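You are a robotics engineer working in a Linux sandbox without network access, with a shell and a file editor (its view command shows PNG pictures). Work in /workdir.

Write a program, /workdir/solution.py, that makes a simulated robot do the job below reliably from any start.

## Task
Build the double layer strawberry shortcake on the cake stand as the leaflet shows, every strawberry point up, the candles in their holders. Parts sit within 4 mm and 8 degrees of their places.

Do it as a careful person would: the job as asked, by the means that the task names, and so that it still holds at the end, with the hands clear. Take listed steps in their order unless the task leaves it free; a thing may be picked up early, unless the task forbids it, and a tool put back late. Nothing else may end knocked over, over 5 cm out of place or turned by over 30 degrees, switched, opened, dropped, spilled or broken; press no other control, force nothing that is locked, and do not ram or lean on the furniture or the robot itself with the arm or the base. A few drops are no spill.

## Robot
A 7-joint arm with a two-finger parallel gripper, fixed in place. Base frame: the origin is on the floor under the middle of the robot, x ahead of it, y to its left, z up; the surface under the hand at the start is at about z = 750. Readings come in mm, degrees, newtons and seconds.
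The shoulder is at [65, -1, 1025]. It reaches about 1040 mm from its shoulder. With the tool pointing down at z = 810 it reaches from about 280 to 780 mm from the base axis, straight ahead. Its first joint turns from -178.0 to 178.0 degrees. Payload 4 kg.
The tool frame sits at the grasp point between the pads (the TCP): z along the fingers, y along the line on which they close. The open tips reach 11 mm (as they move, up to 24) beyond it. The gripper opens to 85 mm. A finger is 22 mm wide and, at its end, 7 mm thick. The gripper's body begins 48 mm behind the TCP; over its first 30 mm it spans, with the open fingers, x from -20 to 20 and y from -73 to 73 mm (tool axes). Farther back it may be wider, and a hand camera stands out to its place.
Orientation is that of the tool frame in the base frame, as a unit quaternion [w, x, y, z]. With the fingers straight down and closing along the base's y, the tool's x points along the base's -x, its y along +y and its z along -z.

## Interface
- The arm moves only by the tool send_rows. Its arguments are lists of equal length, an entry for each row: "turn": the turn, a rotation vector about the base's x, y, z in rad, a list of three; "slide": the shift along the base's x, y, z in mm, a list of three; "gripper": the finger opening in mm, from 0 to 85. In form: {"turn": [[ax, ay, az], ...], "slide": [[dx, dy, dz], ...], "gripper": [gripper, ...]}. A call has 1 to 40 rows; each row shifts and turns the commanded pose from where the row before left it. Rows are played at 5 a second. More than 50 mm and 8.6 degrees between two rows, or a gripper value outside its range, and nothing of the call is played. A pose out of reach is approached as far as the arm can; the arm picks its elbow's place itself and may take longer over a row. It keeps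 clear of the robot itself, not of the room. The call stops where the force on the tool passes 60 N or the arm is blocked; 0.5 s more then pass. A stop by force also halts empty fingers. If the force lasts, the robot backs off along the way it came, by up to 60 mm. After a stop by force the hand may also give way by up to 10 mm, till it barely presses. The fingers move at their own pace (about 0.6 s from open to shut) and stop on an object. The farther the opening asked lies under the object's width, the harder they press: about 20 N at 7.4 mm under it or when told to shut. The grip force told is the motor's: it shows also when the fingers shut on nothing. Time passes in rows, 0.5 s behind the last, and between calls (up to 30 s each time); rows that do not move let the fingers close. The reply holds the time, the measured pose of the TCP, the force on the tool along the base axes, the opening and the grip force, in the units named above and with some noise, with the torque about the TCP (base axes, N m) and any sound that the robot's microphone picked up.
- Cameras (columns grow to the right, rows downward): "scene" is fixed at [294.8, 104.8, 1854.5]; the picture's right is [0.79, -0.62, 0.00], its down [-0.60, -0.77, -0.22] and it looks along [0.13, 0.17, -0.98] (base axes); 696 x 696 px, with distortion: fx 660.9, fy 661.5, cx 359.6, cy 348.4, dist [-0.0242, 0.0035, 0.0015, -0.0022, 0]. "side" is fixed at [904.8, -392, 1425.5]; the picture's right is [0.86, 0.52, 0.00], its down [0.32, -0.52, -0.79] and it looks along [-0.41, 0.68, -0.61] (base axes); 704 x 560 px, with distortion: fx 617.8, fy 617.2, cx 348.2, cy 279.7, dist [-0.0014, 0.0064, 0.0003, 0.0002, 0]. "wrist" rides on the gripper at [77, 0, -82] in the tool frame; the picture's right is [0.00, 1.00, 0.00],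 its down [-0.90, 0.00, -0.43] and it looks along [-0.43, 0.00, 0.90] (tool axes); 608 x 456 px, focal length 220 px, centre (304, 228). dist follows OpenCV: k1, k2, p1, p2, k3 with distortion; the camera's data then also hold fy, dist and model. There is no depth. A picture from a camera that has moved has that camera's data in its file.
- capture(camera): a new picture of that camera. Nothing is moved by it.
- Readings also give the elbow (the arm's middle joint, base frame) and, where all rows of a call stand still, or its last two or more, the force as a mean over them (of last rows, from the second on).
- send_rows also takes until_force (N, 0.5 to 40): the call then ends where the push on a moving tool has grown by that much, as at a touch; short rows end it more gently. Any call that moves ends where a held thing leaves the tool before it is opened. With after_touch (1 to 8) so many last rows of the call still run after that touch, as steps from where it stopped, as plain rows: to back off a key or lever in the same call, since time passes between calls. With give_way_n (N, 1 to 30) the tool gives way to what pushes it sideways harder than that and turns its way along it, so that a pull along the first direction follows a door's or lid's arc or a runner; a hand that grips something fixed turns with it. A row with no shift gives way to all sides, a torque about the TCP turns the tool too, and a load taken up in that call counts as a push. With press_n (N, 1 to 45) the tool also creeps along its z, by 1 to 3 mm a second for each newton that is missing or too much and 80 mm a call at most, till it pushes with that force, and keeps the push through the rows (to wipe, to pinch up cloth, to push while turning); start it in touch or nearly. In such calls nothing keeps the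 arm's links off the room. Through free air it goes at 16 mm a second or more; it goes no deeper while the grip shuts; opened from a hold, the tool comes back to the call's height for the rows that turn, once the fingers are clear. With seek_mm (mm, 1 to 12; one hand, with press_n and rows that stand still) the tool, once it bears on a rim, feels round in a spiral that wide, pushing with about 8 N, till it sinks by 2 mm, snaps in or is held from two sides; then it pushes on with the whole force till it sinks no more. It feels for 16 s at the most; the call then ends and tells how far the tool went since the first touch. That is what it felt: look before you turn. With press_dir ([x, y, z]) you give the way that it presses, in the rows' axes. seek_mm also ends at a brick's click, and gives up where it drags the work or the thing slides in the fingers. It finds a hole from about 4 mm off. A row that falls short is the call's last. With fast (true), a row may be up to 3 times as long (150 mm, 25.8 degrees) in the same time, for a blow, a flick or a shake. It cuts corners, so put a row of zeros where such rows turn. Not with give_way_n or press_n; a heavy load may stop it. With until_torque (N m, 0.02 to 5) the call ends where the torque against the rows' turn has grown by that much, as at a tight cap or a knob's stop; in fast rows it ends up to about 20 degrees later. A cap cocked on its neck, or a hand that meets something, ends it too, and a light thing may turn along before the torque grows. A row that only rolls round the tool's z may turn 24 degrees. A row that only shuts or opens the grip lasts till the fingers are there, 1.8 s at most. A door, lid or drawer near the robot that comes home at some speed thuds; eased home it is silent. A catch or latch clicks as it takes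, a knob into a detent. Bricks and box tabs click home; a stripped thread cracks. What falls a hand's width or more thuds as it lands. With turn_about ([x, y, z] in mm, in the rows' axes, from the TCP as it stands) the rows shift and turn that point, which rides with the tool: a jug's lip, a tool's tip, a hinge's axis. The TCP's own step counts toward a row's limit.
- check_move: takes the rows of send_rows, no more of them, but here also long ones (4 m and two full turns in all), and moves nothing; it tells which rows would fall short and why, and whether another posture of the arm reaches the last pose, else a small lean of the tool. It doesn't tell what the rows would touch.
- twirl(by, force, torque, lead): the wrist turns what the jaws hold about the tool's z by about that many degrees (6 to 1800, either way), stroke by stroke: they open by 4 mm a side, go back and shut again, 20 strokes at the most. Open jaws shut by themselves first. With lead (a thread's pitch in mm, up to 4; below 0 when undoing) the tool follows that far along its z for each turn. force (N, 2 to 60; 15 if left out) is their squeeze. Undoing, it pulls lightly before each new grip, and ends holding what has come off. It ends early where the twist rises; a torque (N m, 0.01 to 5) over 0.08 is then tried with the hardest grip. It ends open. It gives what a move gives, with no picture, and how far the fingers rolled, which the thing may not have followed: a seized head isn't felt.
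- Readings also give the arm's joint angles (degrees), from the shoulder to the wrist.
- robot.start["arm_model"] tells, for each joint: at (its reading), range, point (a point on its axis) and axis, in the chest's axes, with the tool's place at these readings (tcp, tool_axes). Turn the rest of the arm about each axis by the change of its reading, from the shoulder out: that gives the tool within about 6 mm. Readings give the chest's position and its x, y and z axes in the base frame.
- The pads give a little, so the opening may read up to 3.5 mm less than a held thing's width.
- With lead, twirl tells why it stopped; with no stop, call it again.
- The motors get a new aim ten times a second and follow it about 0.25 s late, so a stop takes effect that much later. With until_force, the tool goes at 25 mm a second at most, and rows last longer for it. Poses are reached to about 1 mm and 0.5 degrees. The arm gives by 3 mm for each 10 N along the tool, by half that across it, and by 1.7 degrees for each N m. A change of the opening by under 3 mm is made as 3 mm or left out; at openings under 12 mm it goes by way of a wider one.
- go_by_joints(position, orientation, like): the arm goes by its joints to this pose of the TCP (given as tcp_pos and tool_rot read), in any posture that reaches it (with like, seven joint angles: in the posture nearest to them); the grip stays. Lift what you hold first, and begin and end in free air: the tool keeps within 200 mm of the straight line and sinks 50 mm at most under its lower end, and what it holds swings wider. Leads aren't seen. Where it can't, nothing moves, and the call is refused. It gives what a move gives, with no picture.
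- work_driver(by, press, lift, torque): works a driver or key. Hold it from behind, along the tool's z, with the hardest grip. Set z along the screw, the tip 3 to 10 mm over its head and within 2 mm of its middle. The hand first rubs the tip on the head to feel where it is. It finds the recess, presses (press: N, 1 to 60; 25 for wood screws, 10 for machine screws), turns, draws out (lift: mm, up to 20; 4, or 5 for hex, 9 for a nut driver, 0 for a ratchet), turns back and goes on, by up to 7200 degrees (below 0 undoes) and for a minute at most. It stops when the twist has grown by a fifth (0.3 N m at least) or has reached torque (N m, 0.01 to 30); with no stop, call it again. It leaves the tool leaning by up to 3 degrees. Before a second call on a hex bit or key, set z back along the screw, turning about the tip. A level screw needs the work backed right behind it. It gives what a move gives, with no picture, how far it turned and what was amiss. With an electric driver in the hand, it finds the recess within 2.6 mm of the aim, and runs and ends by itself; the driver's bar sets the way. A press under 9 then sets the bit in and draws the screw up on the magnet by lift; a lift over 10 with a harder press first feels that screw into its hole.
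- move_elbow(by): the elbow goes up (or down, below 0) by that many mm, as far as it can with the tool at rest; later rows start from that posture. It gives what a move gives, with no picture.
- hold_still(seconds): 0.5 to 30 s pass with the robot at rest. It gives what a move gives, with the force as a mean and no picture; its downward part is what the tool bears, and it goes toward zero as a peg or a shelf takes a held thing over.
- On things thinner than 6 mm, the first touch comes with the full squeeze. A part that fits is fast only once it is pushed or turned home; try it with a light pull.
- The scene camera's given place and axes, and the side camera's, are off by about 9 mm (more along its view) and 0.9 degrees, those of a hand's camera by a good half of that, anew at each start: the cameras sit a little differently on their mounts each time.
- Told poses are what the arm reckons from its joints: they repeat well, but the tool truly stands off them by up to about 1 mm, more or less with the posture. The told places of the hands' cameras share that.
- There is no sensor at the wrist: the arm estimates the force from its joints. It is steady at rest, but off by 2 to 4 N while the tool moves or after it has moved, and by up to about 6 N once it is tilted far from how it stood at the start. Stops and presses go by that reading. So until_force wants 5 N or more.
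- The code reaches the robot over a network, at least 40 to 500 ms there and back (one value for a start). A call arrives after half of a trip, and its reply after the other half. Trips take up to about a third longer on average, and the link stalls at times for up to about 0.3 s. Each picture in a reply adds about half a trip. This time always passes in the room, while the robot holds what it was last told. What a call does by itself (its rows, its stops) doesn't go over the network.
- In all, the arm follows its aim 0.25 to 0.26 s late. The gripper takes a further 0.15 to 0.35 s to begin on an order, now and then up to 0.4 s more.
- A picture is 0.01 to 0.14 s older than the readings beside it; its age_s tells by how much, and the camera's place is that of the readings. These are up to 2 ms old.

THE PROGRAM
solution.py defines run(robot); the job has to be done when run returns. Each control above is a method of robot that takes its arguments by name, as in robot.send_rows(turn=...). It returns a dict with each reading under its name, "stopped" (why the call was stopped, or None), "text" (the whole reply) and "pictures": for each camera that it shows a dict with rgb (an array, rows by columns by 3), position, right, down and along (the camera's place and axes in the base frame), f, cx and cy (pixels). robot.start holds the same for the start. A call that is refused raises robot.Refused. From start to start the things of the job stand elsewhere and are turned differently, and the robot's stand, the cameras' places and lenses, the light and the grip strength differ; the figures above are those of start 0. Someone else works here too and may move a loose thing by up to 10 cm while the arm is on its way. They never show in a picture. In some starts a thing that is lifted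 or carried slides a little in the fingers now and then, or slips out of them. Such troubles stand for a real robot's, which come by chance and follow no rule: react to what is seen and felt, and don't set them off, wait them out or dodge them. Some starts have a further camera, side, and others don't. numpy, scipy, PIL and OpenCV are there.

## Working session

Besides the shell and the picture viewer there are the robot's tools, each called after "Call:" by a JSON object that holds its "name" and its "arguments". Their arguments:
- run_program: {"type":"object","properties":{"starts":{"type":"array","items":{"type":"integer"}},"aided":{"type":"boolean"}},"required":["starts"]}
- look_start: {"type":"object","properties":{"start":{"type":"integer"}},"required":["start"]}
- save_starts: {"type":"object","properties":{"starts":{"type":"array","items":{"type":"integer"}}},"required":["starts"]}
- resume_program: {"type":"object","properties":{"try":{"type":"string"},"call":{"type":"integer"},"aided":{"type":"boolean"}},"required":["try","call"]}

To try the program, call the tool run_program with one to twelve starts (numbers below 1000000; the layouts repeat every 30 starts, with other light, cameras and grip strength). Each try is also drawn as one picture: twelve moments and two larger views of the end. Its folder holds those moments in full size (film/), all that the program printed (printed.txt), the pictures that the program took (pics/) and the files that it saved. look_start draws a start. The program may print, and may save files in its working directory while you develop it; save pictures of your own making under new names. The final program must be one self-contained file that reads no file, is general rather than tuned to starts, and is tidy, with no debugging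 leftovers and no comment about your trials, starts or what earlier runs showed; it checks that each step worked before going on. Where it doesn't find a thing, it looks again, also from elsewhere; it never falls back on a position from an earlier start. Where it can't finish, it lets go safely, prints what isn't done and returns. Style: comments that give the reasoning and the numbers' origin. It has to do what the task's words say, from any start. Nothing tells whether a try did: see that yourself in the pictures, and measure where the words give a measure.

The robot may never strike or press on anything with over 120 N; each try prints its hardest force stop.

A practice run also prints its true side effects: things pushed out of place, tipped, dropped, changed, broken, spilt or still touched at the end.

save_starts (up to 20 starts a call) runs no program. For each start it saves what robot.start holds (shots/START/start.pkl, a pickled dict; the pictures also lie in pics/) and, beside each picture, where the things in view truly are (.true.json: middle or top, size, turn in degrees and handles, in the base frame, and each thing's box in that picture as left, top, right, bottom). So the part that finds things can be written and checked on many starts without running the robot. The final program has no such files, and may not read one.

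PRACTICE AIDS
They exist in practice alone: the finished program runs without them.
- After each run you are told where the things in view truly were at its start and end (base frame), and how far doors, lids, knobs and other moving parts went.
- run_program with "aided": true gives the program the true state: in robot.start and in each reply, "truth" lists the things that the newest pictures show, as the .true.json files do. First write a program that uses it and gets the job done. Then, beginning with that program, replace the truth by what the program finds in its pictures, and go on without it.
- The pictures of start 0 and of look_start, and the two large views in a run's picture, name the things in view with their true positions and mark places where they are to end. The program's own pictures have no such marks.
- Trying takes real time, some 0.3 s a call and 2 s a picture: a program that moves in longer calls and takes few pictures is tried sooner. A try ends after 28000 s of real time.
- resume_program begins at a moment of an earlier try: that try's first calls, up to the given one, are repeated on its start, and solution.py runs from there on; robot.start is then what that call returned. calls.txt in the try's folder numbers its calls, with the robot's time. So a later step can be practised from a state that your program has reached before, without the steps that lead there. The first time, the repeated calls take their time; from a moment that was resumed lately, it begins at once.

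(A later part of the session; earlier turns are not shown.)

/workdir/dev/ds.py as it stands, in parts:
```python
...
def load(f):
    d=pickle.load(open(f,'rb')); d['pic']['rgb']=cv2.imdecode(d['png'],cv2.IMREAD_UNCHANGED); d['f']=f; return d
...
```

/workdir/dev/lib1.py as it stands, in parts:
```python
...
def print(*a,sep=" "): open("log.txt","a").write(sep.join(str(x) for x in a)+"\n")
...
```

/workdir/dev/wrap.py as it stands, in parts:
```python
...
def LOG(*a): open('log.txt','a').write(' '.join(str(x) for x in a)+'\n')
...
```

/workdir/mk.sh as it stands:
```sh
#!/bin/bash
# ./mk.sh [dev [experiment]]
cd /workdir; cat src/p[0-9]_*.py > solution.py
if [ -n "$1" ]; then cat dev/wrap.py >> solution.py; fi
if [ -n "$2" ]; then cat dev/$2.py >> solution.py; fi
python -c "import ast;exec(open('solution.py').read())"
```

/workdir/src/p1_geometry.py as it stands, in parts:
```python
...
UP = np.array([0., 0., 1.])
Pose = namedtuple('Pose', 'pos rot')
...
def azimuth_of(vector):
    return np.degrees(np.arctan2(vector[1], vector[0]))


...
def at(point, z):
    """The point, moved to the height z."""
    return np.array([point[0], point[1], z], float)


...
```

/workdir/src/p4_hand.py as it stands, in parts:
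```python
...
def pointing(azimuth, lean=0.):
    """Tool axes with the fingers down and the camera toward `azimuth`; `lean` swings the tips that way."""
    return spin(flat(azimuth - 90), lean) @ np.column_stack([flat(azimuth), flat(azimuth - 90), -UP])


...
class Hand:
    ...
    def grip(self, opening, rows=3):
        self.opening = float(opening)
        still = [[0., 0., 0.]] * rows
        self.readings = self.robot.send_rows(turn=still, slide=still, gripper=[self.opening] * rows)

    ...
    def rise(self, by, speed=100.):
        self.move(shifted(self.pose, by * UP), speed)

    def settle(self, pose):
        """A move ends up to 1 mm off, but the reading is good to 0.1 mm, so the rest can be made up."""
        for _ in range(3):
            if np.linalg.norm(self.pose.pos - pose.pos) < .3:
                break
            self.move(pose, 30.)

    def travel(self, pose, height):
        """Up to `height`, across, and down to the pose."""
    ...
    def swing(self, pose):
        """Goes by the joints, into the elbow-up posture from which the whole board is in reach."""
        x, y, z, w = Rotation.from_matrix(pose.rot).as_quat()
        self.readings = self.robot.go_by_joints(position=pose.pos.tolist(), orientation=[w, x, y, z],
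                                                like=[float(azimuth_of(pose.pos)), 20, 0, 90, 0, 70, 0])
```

```bash
cd /workdir && grep -nE "STOP|grip |^>|RAISE" runs/037_start3/log.txt | cut -c1-150 | sed -n 20,140p; ls start0/pics; ls runs/037_start3 | head -20
```

```text
48:  grip draw_bottom 19.0 -> 20.7/7.6 Fz 0.1
49:  grip draw_bottom 40.0 -> 40.5/0.0 Fz 1.8
54:  grip draw_bottom 25.0 -> 25.5/0.7 Fz 1.6
55:  grip draw_bottom 22.0 -> 23.2/5.8 Fz 0.9
56:  grip draw_bottom 19.0 -> 20.7/5.7 Fz 1.0
57:  grip draw_bottom 40.0 -> 39.6/0.0 Fz 1.3
62:  grip draw_bottom 25.0 -> 25.5/1.9 Fz 2.0
63:  grip draw_bottom 22.0 -> 23.2/3.8 Fz 2.8
64:  grip draw_bottom 19.0 -> 20.7/7.6 Fz 2.4
65:  grip draw_bottom 40.0 -> 40.5/0.1 Fz 1.2
70:  grip draw_bottom 25.0 -> 25.5/0.2 Fz 2.2
71:  grip draw_bottom 22.0 -> 23.2/5.6 Fz 2.0
72:  grip draw_bottom 19.0 -> 21.2/7.2 Fz 2.7
73:  grip draw_bottom 40.0 -> 40.5/0.0 Fz 0.8
76:> lay_berries c109
77:> place_berry c109
82:  STOP pick_berry stopped in row 5: the held thing left the tool; the commande [147.7, 505.0, 794.7] 29.2 1.9
83:  RAISE place_berry Dropped('what was held slipped out of the fingers')
84:> place_berry c118
89:  STOP pick_berry stopped in row 6: the held thing left the tool; the commande [212.3, 517.6, 793.9] 26.0 0.4
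90:  grip pick_berry 45.0 -> 45.5/0.1 Fz 0.2
91:  grip pick_berry 25.6 -> 26.9/2.6 Fz 0.2
97:  grip place_berry 38.0 -> 38.4/0.1 Fz 0.3
100:> place_berry c137
106:  grip pick_berry 25.6 -> 27.1/2.9 Fz 0.0
112:  grip place_berry 38.0 -> 38.0/0.1 Fz 1.7
115:> place_berry c157
120:  STOP pick_berry stopped in row 6: the held thing left the tool; the commande [267.4, 470.9, 794.3] 23.7 17.3
121:  RAISE place_berry Dropped('what was held slipped out of the fingers')
122:> place_berry c165
127:  grip pick_berry 25.6 -> 27.1/4.9 Fz 1.6
133:  grip place_berry 38.0 -> 38.4/0.1 Fz 2.5
136:> place_berry c183
141:  grip pick_berry 25.6 -> 27.1/3.6 Fz 0.3
147:  grip place_berry 38.0 -> 38.0/0.0 Fz 2.5
150:> place_berry c201
155:  grip pick_berry 25.6 -> 27.1/4.2 Fz 1.1
161:  grip place_berry 38.0 -> 38.4/0.1 Fz 3.0
164:> place_berry c221
169:  grip pick_berry 25.6 -> 26.9/2.0 Fz 1.4
175:  grip place_berry 38.0 -> 38.4/0.0 Fz 0.2
178:> place_berry c241
183:  grip pick_berry 25.6 -> 27.1/3.1 Fz 0.3
189:  grip place_berry 38.0 -> 37.5/0.0 Fz 1.2
192:> place_berry c258
197:  grip pick_berry 25.6 -> 27.1/2.2 Fz 1.4
203:  grip place_berry 38.0 -> 38.0/0.0 Fz 2.4
206:> place_top c278
211:  grip place_top 10.6 -> 14.5/15.4 Fz 0.6
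212:  grip place_top -1 -> 12.4/7.7 Fz 0.6
216:  grip place_top 26.0 -> 26.5/0.1 Fz 1.3
217:  grip place_top -1 -> 26.5/0.1 Fz 1.3
220:> lay_berries c301
221:> place_berry c301
226:  grip pick_berry 25.6 -> 27.1/2.6 Fz 0.5
232:  grip place_berry 38.0 -> 38.0/0.0 Fz 2.3
235:> place_berry c321
240:  grip pick_berry 25.6 -> 26.9/4.5 Fz 0.2
246:  grip place_berry 38.0 -> 38.4/0.0 Fz 1.9
249:> place_berry c341
254:  grip pick_berry 25.6 -> 27.1/3.6 Fz 0.9
260:  grip place_berry 38.0 -> 38.0/0.0 Fz 2.2
263:> place_berry c361
268:  grip pick_berry 25.6 -> 26.9/4.0 Fz 1.8
274:  grip place_berry 38.0 -> 38.4/0.1 Fz 2.0
277:> place_berry c381
278:  RAISE place_berry Trouble('no loose berry was found')
279:  RAISE lay_berries Trouble('no loose berry was found')
000_scene.json
000_scene.png
000_side.json
000_side.png
000_wrist.json
000_wrist.png
001_survey.pkl
002_calibrate_camera.pkl
003_calibrate_camera.pkl
004_calibrate_camera.pkl
005_calibrate_camera.pkl
006_calibrate_camera.pkl
007_calibrate_camera.pkl
008_find_layer.pkl
009_find_stand.pkl
010_find_layer.pkl
011_draw_bottom.pkl
012_find_layer.pkl
013_draw_bottom.pkl
014_find_layer.pkl
015_draw_bottom.pkl
016_find_layer.pkl
017_draw_bottom.pkl
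018_find_layer.pkl
019_draw_bottom.pkl
020_find_layer.pkl
```

View /workdir/start0/pics/000_side.png

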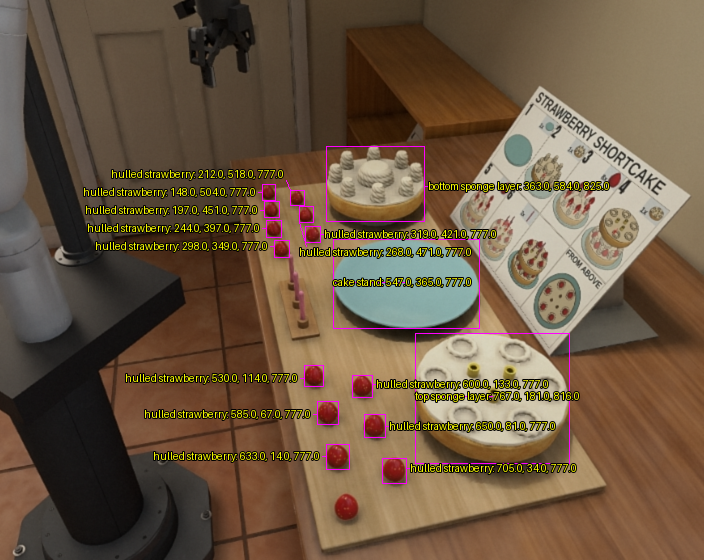

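```bash
cd /workdir && for r in 024_start11 027_start11 028_start11 029_start11 030_start11 031_start11; do echo "== $r"; head -c 2200 runs/$r/printed.txt; done
```

```text
== 024_start11
== 027_start11
== 028_start11
== 029_start11
== 030_start11
== 031_start11
```

```bash
cd /workdir && for r in 024_start11 027_start11 028_start11 029_start11 030_start11 031_start11; do echo "== $r"; ls runs/$r | grep -v pkl | tr '\n' ' '; head -c 2000 runs/$r/log.txt; done; cat runs/037_start3/calls.txt | sed -n 112,120p | cut -c1-400
```

```text
== 024_start11
calls.txt film film.png log.txt pics printed.txt solution.py shut 0.0/33.4
ratchet
61.0: 62.0/2.4 62.0/2.0 | 60.0: 60.7/3.4 60.5/2.6 | 59.0: 59.2/3.6 58.7/2.8 | 58.0: 62.5/0.1 64.9/0.1 | 57.0: 57.2/3.3 57.2/2.5 | 56.0: 59.6/12.3! 66.0/0.0 | 55.0: 55.7/5.0 59.2/16.5 | 54.0: 55.2/13.4 57.2/11.8 | 53.0: 53.7/11.6 56.8/15.8 | 52.0: 52.4/3.7 62.0/0.0 | 51.0: 55.2/14.5! 47.3/22.6 | 50.0: 50.8/3.0 50.8/2.6 | 49.0: 46.9/29.2 51.3/14.5
52.8/13.7
steps
64: 64.5/0.0 64.5/0.0 64.5/0.0 | 61: 61.2/0.0 61.2/0.0 61.2/0.1 | 58: 58.3/0.1 58.3/0.2 58.3/0.0 | 55: 55.7/2.2 55.7/1.8 55.7/2.0 | 52: 60.5/0.0 51.9/4.5 51.7/2.5 | 49: 49.9/8.3 53.7/1.1 46.4/27.9
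fast
49: 49.3/5.6 48.8/3.8 48.8/3.6 48.8/3.1 48.8/3.3
inside
14.5: 14.1/0.1 14.1/0.0 14.1/0.0 | 17.5: 16.7/0.2 16.7/0.1 16.7/0.1 | 20.5: 20.9/0.0 20.9/0.1 20.9/0.1 | 23.5: 24.0/0.1 24.0/0.1 24.0/0.1
single
  SHORT [777.  198.6 894.2] [781.28679225 201.40365388 895.40867275] [14.0, 75.3, -0.9, 1.8, -2.3, 97.3, 35.0]
16.5: 16.5/0.4 16.5/0.2 16.5/0.5 | 13.5: 14.3/4.4 14.3/3.1 14.1/2.4 | 10.5: 12.8/16.8 12.1/9.8 11.7/9.1 | 7.5: 10.8/19.6 9.7/16.9 9.2/11.8
  SHORT [780.2 200.6 885.3] [781.28679225 201.40365388 895.40867275] [14.2, 76.3, 1.5, 1.2, -4.7, 96.6, 35.0]
  SHORT [776.5 197.6 885.4] [777.75976531 180.05864251 892.54240149] [14.7, 75.6, 8.3, 2.4, -10.2, 96.9, 27.3]
== 027_start11
calls.txt film film.png log.txt pics printed.txt solution.py shut 0.0/33.4
12.8 14.1/10.2 2.4 13.2 | 11.8 dt2.1 12.1/4.5 12.8/6.5 2.5 12.1 | 10.7 dt2.0 12.3/10.5 11.7/6.5 6.0 11.2
rolled ([744.0, 148.0, 862.0], -35.0, 49) [-33.   0.  36.] t65 [736.2, 137.2, 908.8] F [-0.4, 2.2, -5.0] g 10.748103792415169 w 11.2 gf 5.7
waited ([744.0, 148.0, 862.0], -35.0, 49) [-33.   0.  36.] t76 [736.2, 137.2, 908.9] F [-0.4, 2.2, -4.9] g 10.748103792415169 w 11.2 gf 5.9
  STOP stopped in row 22: the held thing left the to 11.2 6.0
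back ([765.0, 179.0, 816.0], -35.0, 0) [-34.  -0.  37.] t84 [780.6, 200.8, 858.7] F [-3.5, -1.8, 3.4] g 10.748103792415169 w 11.2 gf 6.1
  SHORT [776.4 194.6 880.1] [769.98097349 178.56422129 890.        ] [13.6, 76.4, -13.7, 2.4, 10.6, 96.5, 25.5]
([765.0, 179.0, 816.0], -35.0, 0)
12.8 13.6/1.7 1.9 13.6 | 11.8 dt4.3 11.7/1.1! 12.1/2.3 2.1 12.1 | 10.7 dt2.4 11.2/2.1 11.2/2.1 2.0 11.2 | 9.7 dt2.0 10.3/7.2 10.3/4.8 4.4 9.9 | 8.6 dt1.9 9.7/25.1 9.7/7.7 7.8 9.7
rolled ([743.0, 147.0, 863.0], -35.0, 51) [-31.  -0.  36.] t165 [734.8, 135.1, 908.3] F [-1.1, 0.7, -5.0] g 8.648103792415167 w 9.7 gf 7.5
waited ([743.0, 147.0, 864.0], -35.0, 51) [-30.  -0.  36.] t176 [734.9, 135.0, 908.2] F [-1.0, 0.7, -5.1] g 8.648103792415167 w 9.7 gf 7.7
back ([765.0, 179.0, 816.0], -34.0, 0) [-31.   0.  36.] t184 [778.7, 199.2, 857.0] F [0.1, 0.4, -0.2] g 8.648103792415167 w 9.7 gf 7.5
  SHORT [775.7 193.6 879.8] [769.98782025 178.65121763 890.        ] [13.6, 76.2, -13.5, 2.8, 10.7, 96.4, 25.8]
([765.0, 179.0, 816.0], -34.0, 0)
12.8 12.3/0.2 0.1 12.3 | 11.8 dt1.8 12.1/1.5 12.1/1.5 1.8 12.1 | 10.7 dt2.2 14.3/0.0 11.2/2.2 2.3 11.2 | 9.7 dt2.2 10.8/5.6 10.3/4.7 3.9 9.9 | 8.6 dt1.2 10.8/7.3! 9.2/12.7 11.7 8.8
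rolled ([743.0, 147.0, 863.0], -35.0, 50) [-32.  -0.  36.] t260 [735.4, 135.7, 909.0] F [-2.2, -0.3, -5.3] g 8.648103792415167 w 8.8 gf 11.8
waited ([743.0, 147.0, 863.0], -35.0, 50) [-32.  -0.  36.] t272 [735.4, 135.7, 909.1] F [-2.3, -0.2, -5.3] g 8.648103792415167 w 8.8 gf 11.2
back ([764.0, 178.0, 816.0], -34.0, 0) [-32.  -1.  36.]== 028_start11
calls.txt film film.png log.txt pics printed.txt solution.py shut 0.0/33.4
TRIAL 2.5 6 34 13.1 14.3/6.3 13.6/4.4 2.6 13.2 pried 13.6/3.6 3.3 13.6
pinched ([767.0, 181.0, 817.0], -35.0, 1) [ -2. -26.  42.] t44 [776.4, 152.3, 856.0] F [-0.7, 0.6, 0.7] g 13.106753160345974 w 13.6 gf 2.6
  STOP stopped in row 9: the held thing left the too 13.6 3.3
rolled ([765.0, 188.0, 816.0], -42.0, 0) [ -8. -28.  88.] t54 [754.0, 201.3, 907.5] F [-2.0, -0.8, 2.1] g 13.106753160345974 w 12.8 gf 0.0
  SHORT [758.3 196.  910.8] [769.99314767 188.26167978 890.        ] [18.6, 72.6, -4.8, 5.3, 12.5, 99.2, -0.1]
([765.0, 188.0, 816.0], -42.0, 0)
TRIAL 2.5 0 42 13.1 14.3/7.1 13.6/4.5 2.5 13.2
pinched ([765.0, 188.0, 816.0], -42.0, 0) [ -3. -27.  40.] t84 [770.4, 161.5, 855.8] F [-0.4, 0.5, 2.1] g 13.106753160345974 w 13.2 gf 2.5
  STOP stopped in row 16: the held thing left the to 13.6 3.3
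rolled ([757.0, 203.0, 816.0], -51.0, 0) [-11. -46.  85.] t92 [749.1, 224.5, 910.0] F [-2.1, -0.6, 4.1] g 13.106753160345974 w 12.8 gf 0.0
  SHORT [750.7 219.3 916.7] [761.97260948 202.47735768 890.        ] [28.0, 75.3, 6.2, 2.5, 19.4, 101.3, -7.9]
([757.0, 203.0, 816.0], -51.0, 0)
  STOP stopped in row 1: the held thing left the too 13.2 2.3
TRIAL 3.5 3 38 12.6 14.1/12.6 13.2/5.5 2.3 13.2 pried 13.2/3.3 1.9 13.2
pinched ([757.0, 203.0, 817.0], -52.0, 1) [ -2. -26.  40.] t131 [758.0, 174.5, 855.8] F [1.2, -0.5, 0.5] g 12.589454424484366 w 13.2 gf 1.9
  SHORT [748.7 224.4 899.3] [748.79216444 233.47045333 908.40984345] [30.8, 77.9, 10.6, 2.3, 21.1, 101.1, -13.5]
rolled ([756.0, 203.0, 816.0], -52.0, 0) [ -8. -22.  83.] t137 [748.7, 224.4, 899.3] F [-1.7, 0.3, 3.1] g 12.589454424484366 w 12.3 gf 0.1
([756.0, 203.0, 816.0], -52.0, 0)
TRIAL 4.2 0 42 12.2 12.8/5.9 22.0/0.0 2.2 12.8
pinched ([756.0, 203.0, 817.0], -52.0, 0) [ -2. -27.  38.] t167 [756.4, 175.8, 855.3] F [-0.7, 0.7, 1.7] g 12.227345309381239 w 12.8 gf 2.2
  STOP stopped in row 1: the held thing left the too 13.2 2.4
  SHORT [747.8 221.  893.5] [747.18769962 241.70277532 909.07800264] [31.3, 78.5, 18.0, 2== 029_start11
calls.txt film film.png log.txt pics printed.txt solution.py shut 0.0/33.4
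TRIAL 2.2 5.0 28 13.3 14.1/9.4 23.1/0.2 2.3 14.1
  STOP stopped in row 1: the held thing left the too 14.1 1.7
pried8 13.6_5.6 2.4 ([771.0, 182.0, 816.0], -41.0, 1) [ -5. -24.  47.] t44 [777.8, 151.3, 858.4] F [1.2, -0.1, 0.4] g 13.261942781104459 w 13.6 gf 2.0
pried12 13.6_4.0 2.6 ([770.0, 183.0, 817.0], -41.0, 2) [ -5. -23.  46.] t51 [778.1, 151.4, 857.6] F [0.5, -1.2, 1.8] g 13.261942781104459 w 13.6 gf 2.5
pried16 13.6_3.3 2.6 ([770.0, 183.0, 817.0], -42.0, 2) [ -6. -21.  49.] t59 [778.3, 149.3, 858.4] F [-1.4, 1.4, -0.7] g 13.261942781104459 w 13.6 gf 2.5
pried20 13.6_3.2 3.1 ([770.0, 183.0, 817.0], -42.0, 3) [ -6. -19.  51.] t66 [778.9, 147.8, 858.3] F [-0.9, 0.8, -0.6] g 13.261942781104459 w 13.6 gf 3.0
pried24 13.6_3.0 3.6 ([771.0, 182.0, 817.0], -42.0, 2) [ -6. -16.  53.] t74 [779.9, 145.4, 858.8] F [-0.7, 0.2, 0.3] g 13.261942781104459 w 13.6 gf 3.8
half ([770.0, 185.0, 816.0], -43.0, 0) [-10.  -9.  68.] t78 [772.3, 163.4, 881.9] F [1.0, 0.6, 0.8] g 13.261942781104459 w 12.8 gf 0.0
rolled ([770.0, 185.0, 816.0], -43.0, 0) [-15.  -2.  90.] t82 [762.2, 185.4, 906.8] F [-1.0, 0.1, 1.2] g 13.261942781104459 w 12.8 gf 0.1
([770.0, 185.0, 816.0], -43.0, 0)
TRIAL 2.2 5.0 22 13.3 14.1/2.9 13.6/2.3 2.0 13.6
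pried8 14.1_3.8 2.6 ([770.0, 185.0, 817.0], -44.0, 1) [ -7. -25.  43.] t118 [775.8, 154.6, 857.0] F [1.1, -0.8, 0.3] g 13.261942781104459 w 13.6 gf 2.1
pried12 14.1_3.7 3.3 ([771.0, 185.0, 817.0], -44.0, 1) [ -8. -22.  46.] t125 [777.4, 154.1, 857.7] F [-0.9, 1.0, -2.9] g 13.261942781104459 w 13.6 gf 2.8
pried16 14.1_3.4 3.2 ([771.0, 185.0, 817.0], -45.0, 1) [ -8. -20.  49.] t132 [776.9, 151.9, 859.0] F [-1.7, 1.0, -2.1] g 13.261942781104459 w 13.6 gf 2.9
pried20 13.6_2.9 3.1 ([771.0, 185.0, 817.0], -45.0, 3) [ -8. -20.  51.] t139 [777.8, 149.6, 858.4] F [-0.3, -1.4, -0.4] g 13.261942781104459 w 13.6 gf 3.3
pried24 14.1_3.7 3.3 ([771.0, 185.0, 817.0], -45.0, 3) [ -9. -17.  53.] t147 [778.3, 148.0, 858.6] F [-0.4, 1.5, -2.0] g 13.261942781104459 w 1== 030_start11
calls.txt film film.png log.txt pics printed.txt solution.py shut 0.0/33.4
12.2 1.2:12.1/0.0 2.5:12.1/0.1 3.9:12.1/0.1
12.3 1.4:12.1/0.2 2.8:12.1/0.1 4.1:12.1/0.0
12.4 1.4:12.1/0.1 2.8:12.1/0.1 4.1:12.1/0.1
12.5 1.8:12.8/0.1 3.2:12.8/0.1 4.5:12.8/0.1
12.6 1.5:12.8/0.2 2.8:12.8/0.1 4.2:12.8/0.0
12.7 1.4:12.8/0.0 2.8:12.8/0.1 4.2:12.8/0.0
12.8 1.5:12.8/0.0 2.8:12.8/0.1 4.2:12.8/0.0
12.9 1.4:12.8/0.1 2.8:12.8/0.1 4.1:12.8/0.0
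13.0 1.5:12.8/0.0 2.8:12.8/0.0 4.2:12.8/0.0
13.1 1.4:12.8/0.2 2.8:12.8/0.0 4.1:12.8/0.0
13.2 1.3:12.8/0.1 2.6:12.8/0.0 4.0:12.8/0.1
13.3 1.5:12.8/0.1 2.8:12.8/0.0 4.1:12.8/0.1
13.4 1.3:12.8/0.1 2.6:12.8/0.1 4.0:12.8/0.0
13.5 1.5:14.1/0.0 2.8:14.1/0.1 4.2:14.1/0.0
13.6 1.4:14.1/0.2 2.8:14.1/0.0 4.2:14.1/0.0
13.7 1.5:14.1/0.0 2.9:14.1/0.1 4.2:14.1/0.0
13.8 1.4:14.1/0.1 2.9:14.1/0.0 4.3:14.1/0.0
13.9 1.3:14.1/0.2 2.6:14.1/0.1 4.0:14.1/0.1
14.0 1.4:14.1/0.0 2.7:14.1/0.0 4.1:14.1/0.0
14.1 1.5:14.1/0.1 2.8:14.1/0.0 4.2:14.1/0.0
holder
14.2 1.2:15.2/5.5 2.6:14.7/2.8 4.0:14.7/3.0 5.3:14.7/2.6 6.6:14.3/2.9 8.0:14.7/2.9
14.1 1.5:14.7/5.1 2.8:14.3/3.1 4.1:14.3/2.8 5.5:14.3/3.2 6.9:14.7/3.7 8.3:14.3/3.8
14.0 1.5:14.7/6.0 2.8:14.3/3.2 4.2:14.3/2.3 5.5:14.1/2.8 6.9:14.3/2.3 8.2:14.3/2.5
13.9 2.5:12.1/41.8 3.9:14.7/1.5 5.2:14.7/1.4 6.6:14.7/1.5 7.9:14.7/1.3 9.3:14.7/1.2
13.8 1.4:14.3/3.1 2.8:14.3/2.4 4.1:14.3/2.4 5.5:14.3/2.4 6.8:14.3/1.8 8.1:14.3/1.9
13.7 1.5:14.3/5.2 2.8:14.1/2.4 4.2:13.6/2.5 5.5:13.6/1.6 6.9:13.6/2.4 8.3:13.6/2.2
13.6 1.4:14.3/3.0 2.8:14.3/2.4 4.2:14.3/2.0 5.5:14.3/2.6 6.9:14.3/1.7 8.2:14.3/2.2
13.5 1.5:14.3/3.4 2.8:14.1/2.2 4.2:14.1/1.6 5.5:14.1/2.3 6.9:14.1/1.7 8.2:14.1/2.7
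13.4 2.2:11.7/41.6 3.6:13.6/3.1 4.9:13.2/1.8 6.3:13.2/2.3 7.6:13.2/1.5 9.0:13.6/1.9
13.3 1.4:13.6/1.8 2.7:13.6/1.5 4.1:13.6/1.0 5.5:13.6/1.7 6.9:13.6/1.5 8.3:13.6/1.5
13.2 1.5:13.6/3.1 2.8:13.2/2.2 4.2:13.2/1.5 5.6:13.2/2.0 6.9:13.2/2.3 8.3:13.2/2.5
13.1 1.5:13.6/1.6 2.8:13.6/2.0 4.2:13.6/2.4 5.5:13.6/2.2 6.9:13.6/1.2 8.2:13.6/1.2
13.0 1.6:13.6/2.8 2.9:13.2/2.3 4.3:13.2/2.3 5.7:13.2/2.3 7.0:13.2/2.2 8.4:13.2/2.6
12.9 1.5:13.6/1.6 == 031_start11
calls.txt film film.png log.txt pics printed.txt solution.py shut 0.0/33.4
socket 18.0/15.4
still 13.7 16.3 1.4:18.0/5.6 2.7:18.0/5.9 3.9:18.0/5.4
still 12.7 17.3 1.4:18.0/1.3 2.7:18.0/0.8 3.9:18.0/0.8
still 12.1 17.9 1.5:18.0/0.3 2.7:18.0/0.1 4.0:18.0/0.4
still 12.0 18.0 1.4:18.0/0.1 2.7:18.0/1.2 3.9:18.0/0.1
still 14.2 15.8 1.6:18.0/12.0 2.9:18.0/11.4 4.1:18.0/11.6
still 14.5 15.5 1.4:18.0/12.1 2.7:18.0/12.6 3.9:18.0/12.1
still 13.6 16.4 1.5:18.0/16.1 2.7:18.0/8.8 4.0:18.0/8.8
still 14.0 16.0 1.7:18.0/11.0 2.9:18.0/12.4 4.1:18.0/10.9
still 13.5 16.5 1.4:18.0/5.1 2.7:18.0/5.1 3.9:18.0/5.0
still 14.5 15.5 1.7:18.0/11.9 2.9:18.0/11.7 4.1:18.0/11.9
still 14.2 15.8 1.4:18.0/8.9 3.3:18.0/11.8 4.5:18.0/11.8
still 12.0 18.0 1.4:18.5/0.0 2.7:18.5/0.6 3.9:18.5/0.2
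still 14.3 15.7 2.1:18.0/12.0 3.4:18.0/11.9 4.6:18.0/12.2
still 12.1 17.9 1.5:18.5/0.0 2.7:18.5/0.3 3.9:18.5/0.1
still 14.0 16.0 1.4:18.0/12.1 2.7:18.0/12.1 3.9:18.0/11.7
still 12.5 17.5 1.4:18.0/1.6 2.6:18.0/2.1 3.9:18.0/2.3
still 14.3 15.7 1.7:18.0/12.1 2.9:18.0/11.7 4.2:18.0/11.4
still 13.5 16.5 1.5:18.0/4.2 2.7:18.0/5.1 4.0:18.0/5.5
still 12.8 17.2 1.5:18.0/1.1 2.7:18.0/1.4 4.0:18.0/1.2
still 13.1 16.9 1.5:18.0/3.1 2.7:18.0/3.4 4.0:18.0/3.9
still 12.1 17.9 1.4:18.0/0.5 2.6:18.0/0.9 3.9:18.0/1.1
still 12.3 17.7 1.7:18.0/0.6 2.9:18.0/1.0 4.2:18.0/1.4
still 13.8 16.2 1.4:18.0/6.7 2.7:18.0/6.4 4.0:18.0/6.0
still 13.7 16.3 2.1:18.0/8.5 3.4:18.0/8.7 4.7:18.0/8.3
still 13.7 16.3 1.3:18.0/15.8 2.6:18.0/8.1 3.8:18.0/8.5
still 13.0 17.0 1.4:18.0/1.9 2.7:18.0/1.9 3.9:18.0/1.6
still 14.7 15.3 1.5:18.0/12.0 2.7:18.0/12.0 3.9:18.0/12.3
still 14.6 15.4 1.4:18.0/11.7 2.7:18.0/10.6 4.0:18.0/11.4
still 13.9 16.1 1.7:18.0/11.4 2.9:18.0/11.9 4.1:18.0/11.3
still 13.8 16.2 2.2:18.0/8.5 3.4:18.0/8.5 4.7:18.0/8.1
still 13.9 16.1 1.7:18.0/11.9 2.9:18.0/11.3 4.2:18.0/11.0
still 13.1 16.9 1.5:18.0/4.8 2.8:18.0/4.6 4.1:18.0/4.5
still 12.4 17.6 1.4:18.0/1.0 2.7:18.0/0.4 3.9:18.0/1.5
still 13.9 16.1 1.5:18.0/7.3 2.7:18.0/6.7 3.9:18.0/7.7
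still 13.4 16.6 2.3:18.0/4.9 3.5:18.0/5.6 4.8:18.0/4.9
still 1112 250.2 s send_rows
113 251.4 s send_rows
114 252.6 s send_rows
115 253.8 s send_rows
116 253.9 s capture
117 255.9 s send_rows
118 257.3 s send_rows
119 260.1 s send_rows
120 260.2 s capture
```

```bash
cd /workdir && tail -n +37 runs/031_start11/log.txt | head -c 3500; for r in 032_start11 032_start4 033_start11 033_start7 034_start11; do echo "== $r"; head -c 1700 runs/$r/log.txt; done
```

```text
still 13.4 16.6 2.3:18.0/4.9 3.5:18.0/5.6 4.8:18.0/4.9
still 12.8 17.2 1.2:18.0/1.0 2.5:18.0/0.7 3.7:18.0/1.0
holder
still 12.0 12.6 1.4:14.3/14.0 3.6:10.8/40.8 4.5:13.2/2.6! 5.7:13.2/1.9
move 12.0 11.8 1.3:13.2/11.0 3.3:15.6/1.0! 4.0:12.3/1.0! 5.3:12.3/1.9
move 3.3 11.1 1.3:12.1/12.1 2.5:21.1/0.1! 3.8:11.7/2.7 5.0:11.2/2.0
still 12.0 11.0 2.7:12.1/1.3! 4.5:10.8/41.2 6.3:11.2/3.1 7.5:11.2/2.1
move 12.0 10.3 1.7:11.2/5.5 3.0:10.8/3.7 4.2:10.8/3.3 5.5:10.8/2.6
move 3.3 10.3 1.2:11.2/13.8 2.7:11.7/4.6! 4.7:20.5/0.0! 6.0:10.8/3.3
still 12.0 9.9 1.4:11.2/5.9 2.7:10.8/3.7 3.9:10.3/3.3 5.2:10.3/2.6
move 12.0 9.8 1.8:10.8/8.0 3.0:9.9/5.6 4.2:9.9/5.2 5.5:9.9/4.6
move 3.3 9.6 1.7:9.9/13.0 3.0:10.8/1.5! 4.8:18.7/0.0! 6.5:9.9/6.1
still 12.0 9.2 1.4:9.9/19.4 2.8:19.1/0.2! 4.0:9.7/5.9 5.2:9.7/4.1
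move 12.0 9.7 1.2:10.3/6.2 2.5:9.9/3.9 3.7:9.7/3.2 5.0:9.7/2.8
move 3.3 8.9 1.2:9.9/20.9 2.8:9.9/5.4! 4.0:9.7/4.2 5.3:9.2/3.7
still 12.0 9.2 1.5:9.9/6.0 2.7:9.7/4.0 4.0:9.2/2.7 5.2:9.2/2.6
move 12.0 8.0 1.7:9.2/19.1 2.9:7.9/14.6 4.2:7.9/14.2 5.4:7.9/13.9
move 3.3 8.8 2.0:9.9/7.6 3.3:9.2/4.6 4.7:8.8/4.6 5.9:8.8/3.2
still 12.0 8.9 2.6:15.2/2.2! 4.6:7.7/41.7 6.3:9.7/6.3 7.6:8.8/4.1
move 12.0 7.9 1.7:9.7/6.7 3.0:8.8/4.6 4.2:8.8/3.4 5.4:8.8/3.2
move 3.3 8.6 1.8:8.8/22.1 2.8:9.2/5.2! 4.1:8.8/4.1 5.3:8.4/3.0
still 12.0 8.0 1.5:9.2/7.8 2.7:8.4/5.6 4.0:8.4/4.3 5.2:7.9/4.2
move 12.0 7.9 1.3:8.8/25.2 2.5:7.3/17.9 3.8:7.3/16.6 5.0:6.8/16.0
move 3.3 8.5 1.7:8.8/3.6 3.0:8.4/2.4 4.2:8.4/1.9 5.5:8.4/2.4
still 12.0 7.5 1.8:8.8/6.6 3.0:8.4/4.2 4.3:7.9/3.3 5.5:7.9/3.9
move 12.0 7.9 1.8:7.7/24.3 3.0:6.8/19.6 4.2:6.4/19.0 5.5:6.4/18.0
move 3.3 9.1 1.8:7.9/0.1 3.1:7.9/0.6 4.3:7.9/0.1 5.6:7.9/0.2
still 12.0 7.9 1.4:8.4/0.1 2.7:8.4/0.1 4.0:8.4/0.1 5.2:8.4/0.1
move 12.0 7.3 1.7:7.9/4.4 3.0:7.7/3.3 4.3:7.3/2.6 5.5:7.3/2.5
move 3.3 7.1 1.8:7.9/4.8 3.1:7.7/3.8 4.3:7.7/3.4 5.5:7.3/2.5
still 12.0 6.3 1.4:7.3/31.1 2.7:5.9/25.1 3.9:5.5/24.9 5.1:5.5/24.7
move 12.0 8.7 1.2:7.9/0.1 2.4:7.9/0.1 3.7:7.9/0.0 4.9:7.9/0.0
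move 3.3 7.5 1.7:8.4/0.0 3.0:8.4/0.1 4.3:8.4/0.1 5.5:8.4/0.0
still 12.0 7.2 1.5:7.7/4.0 2.7:7.3/2.8 3.9:7.3/2.5 5.2:7.3/2.1
move 12.0 5.9 1.3:6.8/32.8 2.6:5.5/28.3 3.8:5.5/28.2 5.1:5.5/27.7
move 3.3 9.1 1.8:7.9/0.1 3.0:7.9/0.1 4.3:7.9/0.1 5.5:7.9/0.1
still 12.0 8.6 1.4:8.4/0.1 2.7:8.4/0.0 3.9:8.4/0.1 5.2:8.4/0.1
move 12.0 7.2 1.2:7.7/5.1 2.5:7.3/3.4 3.7:7.3/2.4 5.0:7.3/2.4
move 3.3 6.2 1.8:6.8/30.7 3.1:5.5/26.3 4.3:5.5/27.2 5.5:5.5/27.1
still 12.0 9.1 1.5:9.9/0.0 2.7:9.9/0.1 3.9:9.9/0.1 5.2:9.9/0.1
move 12.0 7.6 1.8:7.9/0.1 3.0:7.9/0.0 4.3:7.9/0.1 5.5:7.9/0.1
move 3.3 7.4 1.8:7.9/0.0 3.0:7.9/0.1 4.2:7.9/0.1 5.5:7.9/0.0
still 12.0 6.7 1.2:7.7/5.4 2.4:7.3/4.0 3.7:7.3/2.6 4.9:6.8/2.9
move 12.0 6.1 1.8:7.3/5.7 3.0:7.3/4.4 4.3:6.8/3.8 5.6:6.8/3.6
move 3.3 5.5 1.7:7.3/32.7 3.0:5.5/27.5 4.2:5.5/27.6 5.5:5.5/27.6
still 12.0 8.2 1.5:7.9/0.2 2.7:7.9/0.0 3.9:7.9/0.1 5.2:7.9/0.1
move 12.0 8.0 1.3:7.9/0.1 2.6:7.9/0.0 3.8:7.9/0.0 5.0:7.9/0.0
move 3.3 6.8 1.9:7.7/4.5 3.1:7.3/3.4 4.3:7.3/2.7 5.6:7.3/2.2
== 032_start11
shut 0.0/33.4
14.1 11.9 1.5:14.1/15.3 2.8:12.8/6.1 4.2:12.8/5.4 5.5:12.8/5.7 6.9:12.8/5.7
14.1 11.9 1.2:14.3/17.5 2.5:12.8/4.0 3.9:12.8/4.5 5.2:12.8/4.6 6.6:12.8/4.6
14.1 11.9 1.4:14.1/17.1 2.7:12.8/7.6 4.0:12.3/6.3 5.4:12.3/6.2 6.8:12.3/24.3
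14.1 11.9 1.4:12.8/4.6 2.7:12.3/2.6 4.1:12.3/2.2 5.5:12.3/2.3 6.8:12.3/2.0
15.6 10.4 1.5:12.3/12.1 2.8:11.2/7.3 4.1:11.2/5.5 5.5:10.8/5.7 6.8:10.8/5.8
16.1 9.9 1.4:12.1/17.1 2.8:10.8/6.5 4.2:10.8/7.5 5.5:10.8/6.9 6.9:10.8/7.4
15.7 10.3 1.6:12.1/12.0 3.0:11.2/7.7 4.4:10.8/7.1 5.8:10.8/6.3 7.1:10.8/6.3
16.2 9.8 1.7:12.1/17.7 3.1:10.3/2.4 4.4:9.2/42.0 5.8:10.8/2.3 7.1:10.8/1.1
17.8 8.2 1.6:9.9/17.1 3.0:8.8/3.2 4.4:9.2/5.5 5.8:9.2/5.4 7.1:9.2/6.2
17.7 8.3 1.2:10.3/18.7 2.5:8.8/12.2 3.9:18.5/0.0 5.2:9.2/4.3 6.6:8.8/3.5
18.9 7.1 1.6:8.4/21.5 3.0:7.7/15.9 4.3:7.3/15.4 5.7:7.3/14.7 7.0:7.3/14.5
17.7 8.3 1.5:9.2/4.3 2.8:8.8/3.1 4.1:8.8/2.6 5.5:8.8/2.6 6.8:8.8/2.6
19.0 7.0 1.6:7.9/24.1 3.0:6.8/19.0 4.3:6.8/18.4 5.7:6.4/17.2 7.0:6.4/16.9
17.7 8.3 1.5:8.4/0.1 2.8:8.4/0.0 4.2:8.4/0.2 5.5:8.4/0.0 6.9:8.4/0.1
== 032_start4
shut 0.0/28.0
14.1 11.9 1.7:14.0/13.6 2.9:13.0/8.8 4.2:13.0/6.2 5.4:13.0/6.1 6.6:13.0/5.9
14.1 11.9 1.3:14.4/14.5 2.6:13.0/5.4 3.8:13.0/5.5 5.1:13.0/5.5 6.3:13.0/5.4
14.1 11.9 1.4:14.4/14.2 2.6:13.0/5.5 3.9:13.0/5.3 5.1:13.0/5.0 6.3:13.0/5.2
14.1 11.9 1.3:14.4/13.5 2.6:13.0/5.1 3.8:13.0/5.4 5.0:13.0/5.0 6.3:13.0/4.6
14.1 11.9 1.6:14.4/14.3 2.9:13.3/5.7 4.1:13.0/5.4 5.3:13.0/4.7 6.6:13.0/5.2
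14.1 11.9 1.4:14.4/13.9 2.6:13.0/5.7 3.8:13.0/5.6 5.0:13.0/5.5 6.2:13.0/5.2
14.1 11.9 1.3:14.4/14.3 2.6:13.0/6.2 3.8:13.0/5.8 5.0:13.0/6.0 6.2:13.0/5.3
14.4 11.6 1.4:14.4/14.8 2.6:13.0/8.8 3.8:12.2/7.5 5.1:12.2/7.8 6.3:13.0/3.7
14.7 11.3 1.6:13.7/13.8 2.8:12.2/8.7 4.1:12.2/6.0 5.4:12.2/6.1 6.6:12.2/6.5
14.8 11.2 1.4:14.0/15.5 2.6:12.2/7.3 3.8:12.2/6.5 5.0:11.9/6.9 6.3:11.9/6.6
15.3 10.7 1.1:14.0/16.5 2.3:12.2/10.4 3.5:11.9/9.2 4.8:11.5/6.4 6.1:11.9/7.0
15.6 10.4 1.4:13.0/15.3 2.6:11.5/8.8 3.8:11.5/8.2 5.0:11.5/8.0 6.2:11.5/8.2
15.0 11.0 1.3:13.3/14.2 2.5:11.9/7.7 3.8:11.9/7.0 5.0:11.9/7.4 6.2:11.5/6.9
15.6 10.4 1.4:13.3/16.2 2.6:11.9/8.0 3.9:11.5/7.6 5.1:11.5/7.2 6.3:11.5/7.2
== 033_start11
shut 0.0/33.4
26.0>11.8>12.1 26.0>12.1>12.1 | 1.3:14.3/17.5 12.8/3.3 13.2/3.9 13.2/4.8 13.2/4.6 13.2/3.8 13.2/4.5
26.0>11.8>12.1 26.0>12.1>12.1 | 1.4:14.1/16.7 12.8/4.1 13.2/4.6 13.2/5.1 13.2/4.0 13.2/5.0 13.2/4.5
26.0>11.8>12.1 26.0>12.1>12.1 | 1.4:14.1/16.2 12.8/3.8 13.2/4.4 13.2/4.4 13.2/4.6 13.2/5.0 13.2/4.7
26.0>11.8>12.1 26.0>12.1>12.1 | 1.7:14.1/16.6 12.8/7.4 12.8/4.2 12.8/4.6 12.8/4.6 12.8/4.7 12.8/5.1
26.0>11.8>12.1 26.0>12.1>12.1 | 1.3:14.3/17.5 12.8/7.5 12.8/5.8 13.2/3.8 12.3/2.9 12.3/2.1 12.3/2.4
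26.4>10.3>10.3 26.4>10.3>10.3 | 1.4:12.3/15.7 10.8/5.4 11.2/6.2 11.2/6.5 11.2/6.5 11.2/6.3 11.2/6.2
26.0>10.3>9.9 26.0>9.9>9.9 | 1.4:12.3/16.4 10.8/10.3 10.8/7.7 10.8/7.7 10.8/7.4 10.8/7.8 10.8/7.2
25.5>10.3>10.8 25.5>10.8>10.8 | 1.5:12.3/10.7 11.7/6.5 11.2/5.5 11.2/4.5 11.2/4.4 11.2/5.0 11.2/4.7
26.0>9.9>9.9 26.0>9.9>9.9 | 1.6:12.1/15.9 10.8/6.6 10.8/6.4 10.8/6.5 10.8/6.8 10.8/6.8 10.8/7.0
25.5>10.1>9.7 26.4>9.7>9.2 26.0>9.2>8.4 26.4>8.4>8.4 | 1.7:11.2/21.1 9.7/15.0 9.2/12.9 9.2/5.2 9.7/6.1 9.7/5.9 9.7/6.1
26.4>8.8>8.8 26.0>8.8>9.7 25.5>9.7>9.7 | 1.8:11.2/8.2 10.3/5.2 10.3/3.1 9.9/2.8 9.9/3.0 9.9/3.6 9.9/2.8
26.0>8.2>7.9 26.0>7.9>8.4 26.4>8.4>8.8 26.0>8.8>9.7 | 1.5:11.2/6.1 10.3/4.5 10.3/3.2 10.3/2.9 9.9/2.6 9.9/3.1 9.9/3.4
26.0>8.2>8.4 26.4>8.4>8.8 25.5>8.8>9.7 25.5>9.7>9.2 | 1.5:10.8/17.5 9.2/11.7 9.2/10.2 9.2/10.5 9.2/10.3 9.2/9.6 9.2/10.3
26.0>9.4>9.9 26.0>9.9>9.9 | 1.4:10.3/17.6 15.2/2.6 10.8/0.0 10.8/8.2 8.8/41.9 10.3/1.0 10.8/1.6
== 033_start7
shut 0.0/30.7
26.1>11.8>12.0 26.1>12.0>12.0 | 1.3:14.4/15.0 12.9/7.2 12.9/6.1 12.9/5.7 12.9/6.8 12.9/6.7 12.9/6.3
25.5>11.8>11.7 25.5>11.7>11.7 | 1.3:14.1/15.1 12.9/5.6 12.9/5.4 12.9/5.2 12.9/5.3 12.9/5.5 12.9/5.1
25.5>11.8>11.7 25.5>11.7>11.7 | 1.4:14.4/16.3 12.9/5.3 12.9/5.3 12.9/5.2 12.9/5.7 12.9/5.4 12.9/5.7
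25.5>11.8>11.7 25.5>11.7>11.7 | 1.3:14.4/15.6 12.9/5.9 12.9/5.5 12.9/6.1 12.9/6.7 12.9/5.8 12.9/5.8
25.5>11.8>11.7 25.5>11.7>11.7 | 1.3:14.1/14.7 12.9/5.6 12.9/6.0 12.9/5.8 12.9/6.0 12.9/6.0 12.9/6.6
25.5>11.8>11.7 25.5>11.7>11.7 | 1.4:14.1/14.8 12.9/5.9 12.9/5.1 12.9/5.7 12.9/5.7 12.9/5.7 12.9/5.6
25.5>11.8>11.7 25.5>11.7>11.7 | 2.1:13.2/11.6 12.9/5.5 12.9/5.6 12.9/6.5 12.9/5.8 12.9/5.2 12.9/5.6
25.5>11.8>11.7 25.5>11.7>11.7 | 1.3:14.1/15.4 12.9/5.9 12.9/5.3 12.9/5.6 12.9/5.6 12.9/6.0 12.9/6.1
25.5>11.8>11.7 25.5>11.7>11.7 | 1.3:14.4/16.1 12.9/10.1 12.9/6.1 12.9/5.8 12.9/5.7 12.9/5.5 12.9/6.4
25.5>11.8>11.7 25.5>11.7>11.7 | 1.3:14.1/15.7 12.9/9.0 12.9/3.8 12.9/4.6 12.9/4.6 12.9/5.5 12.9/4.5
26.1>11.8>12.0 26.1>12.0>12.0 | 1.3:14.7/14.0 13.2/7.8 12.9/6.2 12.9/5.9 12.9/6.3 12.9/6.0 12.9/6.2
25.5>11.8>11.7 25.5>11.7>11.7 | 1.3:14.1/15.4 12.9/6.5 12.9/6.0 12.9/5.4 12.9/5.6 12.9/5.7 12.9/5.4
25.5>11.8>11.7 25.5>11.7>11.7 | 1.3:14.4/16.5 12.9/8.6 12.9/6.7 12.9/7.2 12.9/6.7 12.9/6.8 12.9/6.9
26.4>11.8>11.7 26.4>11.7>11.7 | 1.3:14.4/15.9 12.9/5.4 12.9/5.7 12.9/6.1 12.9/5.4 12.9/5.7 12.9/5.4
== 034_start11
shut 0.0/33.4
12.1/0.1 12.2>12.1/0.2 12.6>12.1/0.0 13.0>12.1/0.0 13.4>12.1/0.1 13.8>12.1/0.1 14.2>14.7/0.0 14.6>14.7/0.0 15.0>14.7/0.0 15.4>14.7/0.2
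11.8 1.2 12.1/0.1 12.1/0.1 1.0
11.8 1.6 12.1/0.1 12.1/0.2 1.0
11.8 2.0 12.1/0.0 14.7/0.0 1.6
25.8 1.2 26.0/0.1 26.0/0.0 1.1
25.8 1.6 26.0/0.0 26.0/0.0 1.1
25.8 -0.8 26.0/0.0 26.0/0.1 1.0
25.8 -1.2 26.0/0.1 26.0/0.1 1.0
25.8 -1.6 26.0/0.0 26.0/0.1 1.1
11.8 2.1:13.6/3.6 13.6/3.3 13.6/2.5 13.6/2.3 13.6/2.9 13.6/2.8 13.6/2.5
11.8 1.6:14.1/10.0 11.7/41.1 13.2/2.4 13.2/2.5 13.2/2.9 13.2/2.4 13.2/1.6
11.8 1.9:12.3/8.0 11.7/5.0 11.7/4.3 11.7/4.2 11.7/4.3 11.7/4.5 11.7/3.8
10.3 1.7:12.3/8.8 11.7/5.4 11.7/4.3 11.7/4.4 11.7/4.7 11.7/4.7 11.7/3.8
10.3 2.1:12.1/6.2 12.3/2.0 12.1/1.2 12.1/1.4 12.1/1.6 12.1/2.1 12.1/1.8
10.0 2.2:12.3/4.3 11.7/2.7 11.7/2.0 11.7/2.1 11.7/2.6 11.7/2.0 11.7/2.4
9.7 2.2:11.2/17.8 11.2/2.8 11.2/2.3 11.2/2.7 11.2/2.7 11.2/2.5 11.2/1.8
9.2 2.2:9.9/41.5 10.8/3.4 10.8/2.8 10.3/1.7 10.3/2.5 10.3/2.5 10.3/2.5
8.4 1.8:9.9/14.4 10.3/6.3 9.9/4.3 9.7/3.1 9.7/3.3 9.7/2.7 9.7/3.3
7.9 2.4:9.7/5.7 18.7/0.0 9.9/1.7 9.9/2.0 9.9/1.7 9.9/2.5 9.9/2.2
8.0 1.7:9.7/7.2 9.2/5.0 8.8/3.6 8.8/3.4 8.8/3.1 8.8/3.7 8.8/4.2
7.3 1.8:8.4/18.2 7.7/14.9 7.7/14.8 7.7/13.9 7.7/14.0 7.7/14.2 7.7/14.1
9.0 1.7:9.7/3.1 9.2/2.3 9.2/2.2 9.2/2.4 9.2/1.9 9.2/2.1 9.2/2.2
7.2 2.3:8.4/41.8 9.2/0.2 8.8/4.9 10.3/0.9 9.2/0.1 9.2/0.1 9.2/0.1
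6.6 1.8:7.7/23.0 6.8/19.1 6.4/18.2 6.4/17.3 6.4/16.4 5.9/16.9 5.9/16.5
7.9 1.7:7.9/0.4 7.9/0.5 7.9/0.5 7.9/0.0 7.9/0.4 7.9/0.6 7.9/0.1
5.4 2.3:6.4/27.0 5.5/24.8 5.5/25.5 5.5/25.3 5.5/25.1 5.5/24.7 5.5/25.2
9.8 2.2:10.8/0.0 10.8/0.1 10.8/0.0 10.8/0.1 10.8/0.1 10.8/0.0 10.8/0.0
8.2 1.7:7.7/0.1 7.7/0.0 7.7/0.1 7.7/0.0 7.7/0.1 7.
```

```bash
cd /workdir && python - <<'E'
import json,glob
t=json.load(open(glob.glob('shots/3/pics/*scene.true.json')[0]))
print(type(t), (t if isinstance(t,list) else t.get('things',t))[:4])
E
cat > dev/g1.py <<'E'

def experiment(robot):
    hand=Hand(robot)
    B=[np.array(t['centre'],float) for t in robot.start['truth'] if 'straw' in t['name']]
    B.sort(key=azimuth_of,reverse=True)
    hand.swing(Pose(at(B[0],960),pointing(azimuth_of(B[0]))))
    hand.grip(0,4); LOG('shut',hand.squeeze); hand.grip(45)
    def goto(b):
        hand.opening=45.
        g=Pose(b+17*UP,pointing(azimuth_of(b))); hand.travel(g,890); hand.settle(g)
    k=0; goto(B[0]); still=[[0.,0.,0.]]
    out={}
    for rep in range(REPS):
        for via,order in TRIALS:
            hand.grip(45,2)
            if via: hand.grip(via,2)
            t0=hand.readings['time']; hand.opening=order
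            r=hand.readings=robot.r.send_rows(turn=still*20,slide=still*20,gripper=[order]*20)
            s=f"{r['width']}/{r['grip_force']}"
            if r['stopped']:
                s=f"!{r['time']-t0:.1f}:"+s
                for _ in range(3):
                    r=hand.readings=robot.r.hold_still(seconds=.5); s+=f">{r['width']}/{r['grip_force']}"
                hand.grip(45); k+=1
                if k<len(B): goto(B[k])
            out.setdefault((via,order),[]).append(s)
            if k>=len(B): break
        if k>=len(B): break
    hand.grip(45); hand.rise(80)
    open('log.txt','w').write(''.join(f'{key} '+' '.join(v)+'\n' for key,v in out.items()))
REPS=10
TRIALS=[(0,27.0),(0,26.8),(0,26.6),(0,26.4),(0,26.2),(31,26.8),(31,26.6),(31,26.4),(31,26.2)]
E
./mk.sh dev g1
```

```text
<class 'dict'> [{'name': 'cake stand', 'centre': [547.0, 365.0, 777.0], 'size': [244.0, 244.0, 30.0], 'yaw': -45.0, 'tilt': 0, 'foot_top_z': [762.0, 792.0], 'box': [273, 307, 415, 449]}, {'name': 'bottom sponge layer', 'centre': [363.0, 584.0, 825.0], 'size': [195.0, 195.0, 71.0], 'yaw': -35.0, 'tilt': 0, 'foot_top_z': [790.0, 861.0], 'box': [287, 490, 410, 619]}, {'name': 'top sponge layer', 'centre': [767.0, 181.0, 816.0], 'size': [195.0, 195.0, 53.0], 'yaw': -35.0, 'tilt': 0, 'foot_top_z': [790.0, 843.0], 'box': [252, 158, 368, 272]}, {'name': 'hulled strawberry', 'centre': [298.0, 349.0, 777.0], 'size': [28.0, 28.0, 30.0], 'yaw': -45.0, 'tilt': 0, 'foot_top_z': [762.0, 792.0], 'box': [455, 452, 472, 469]}]
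```

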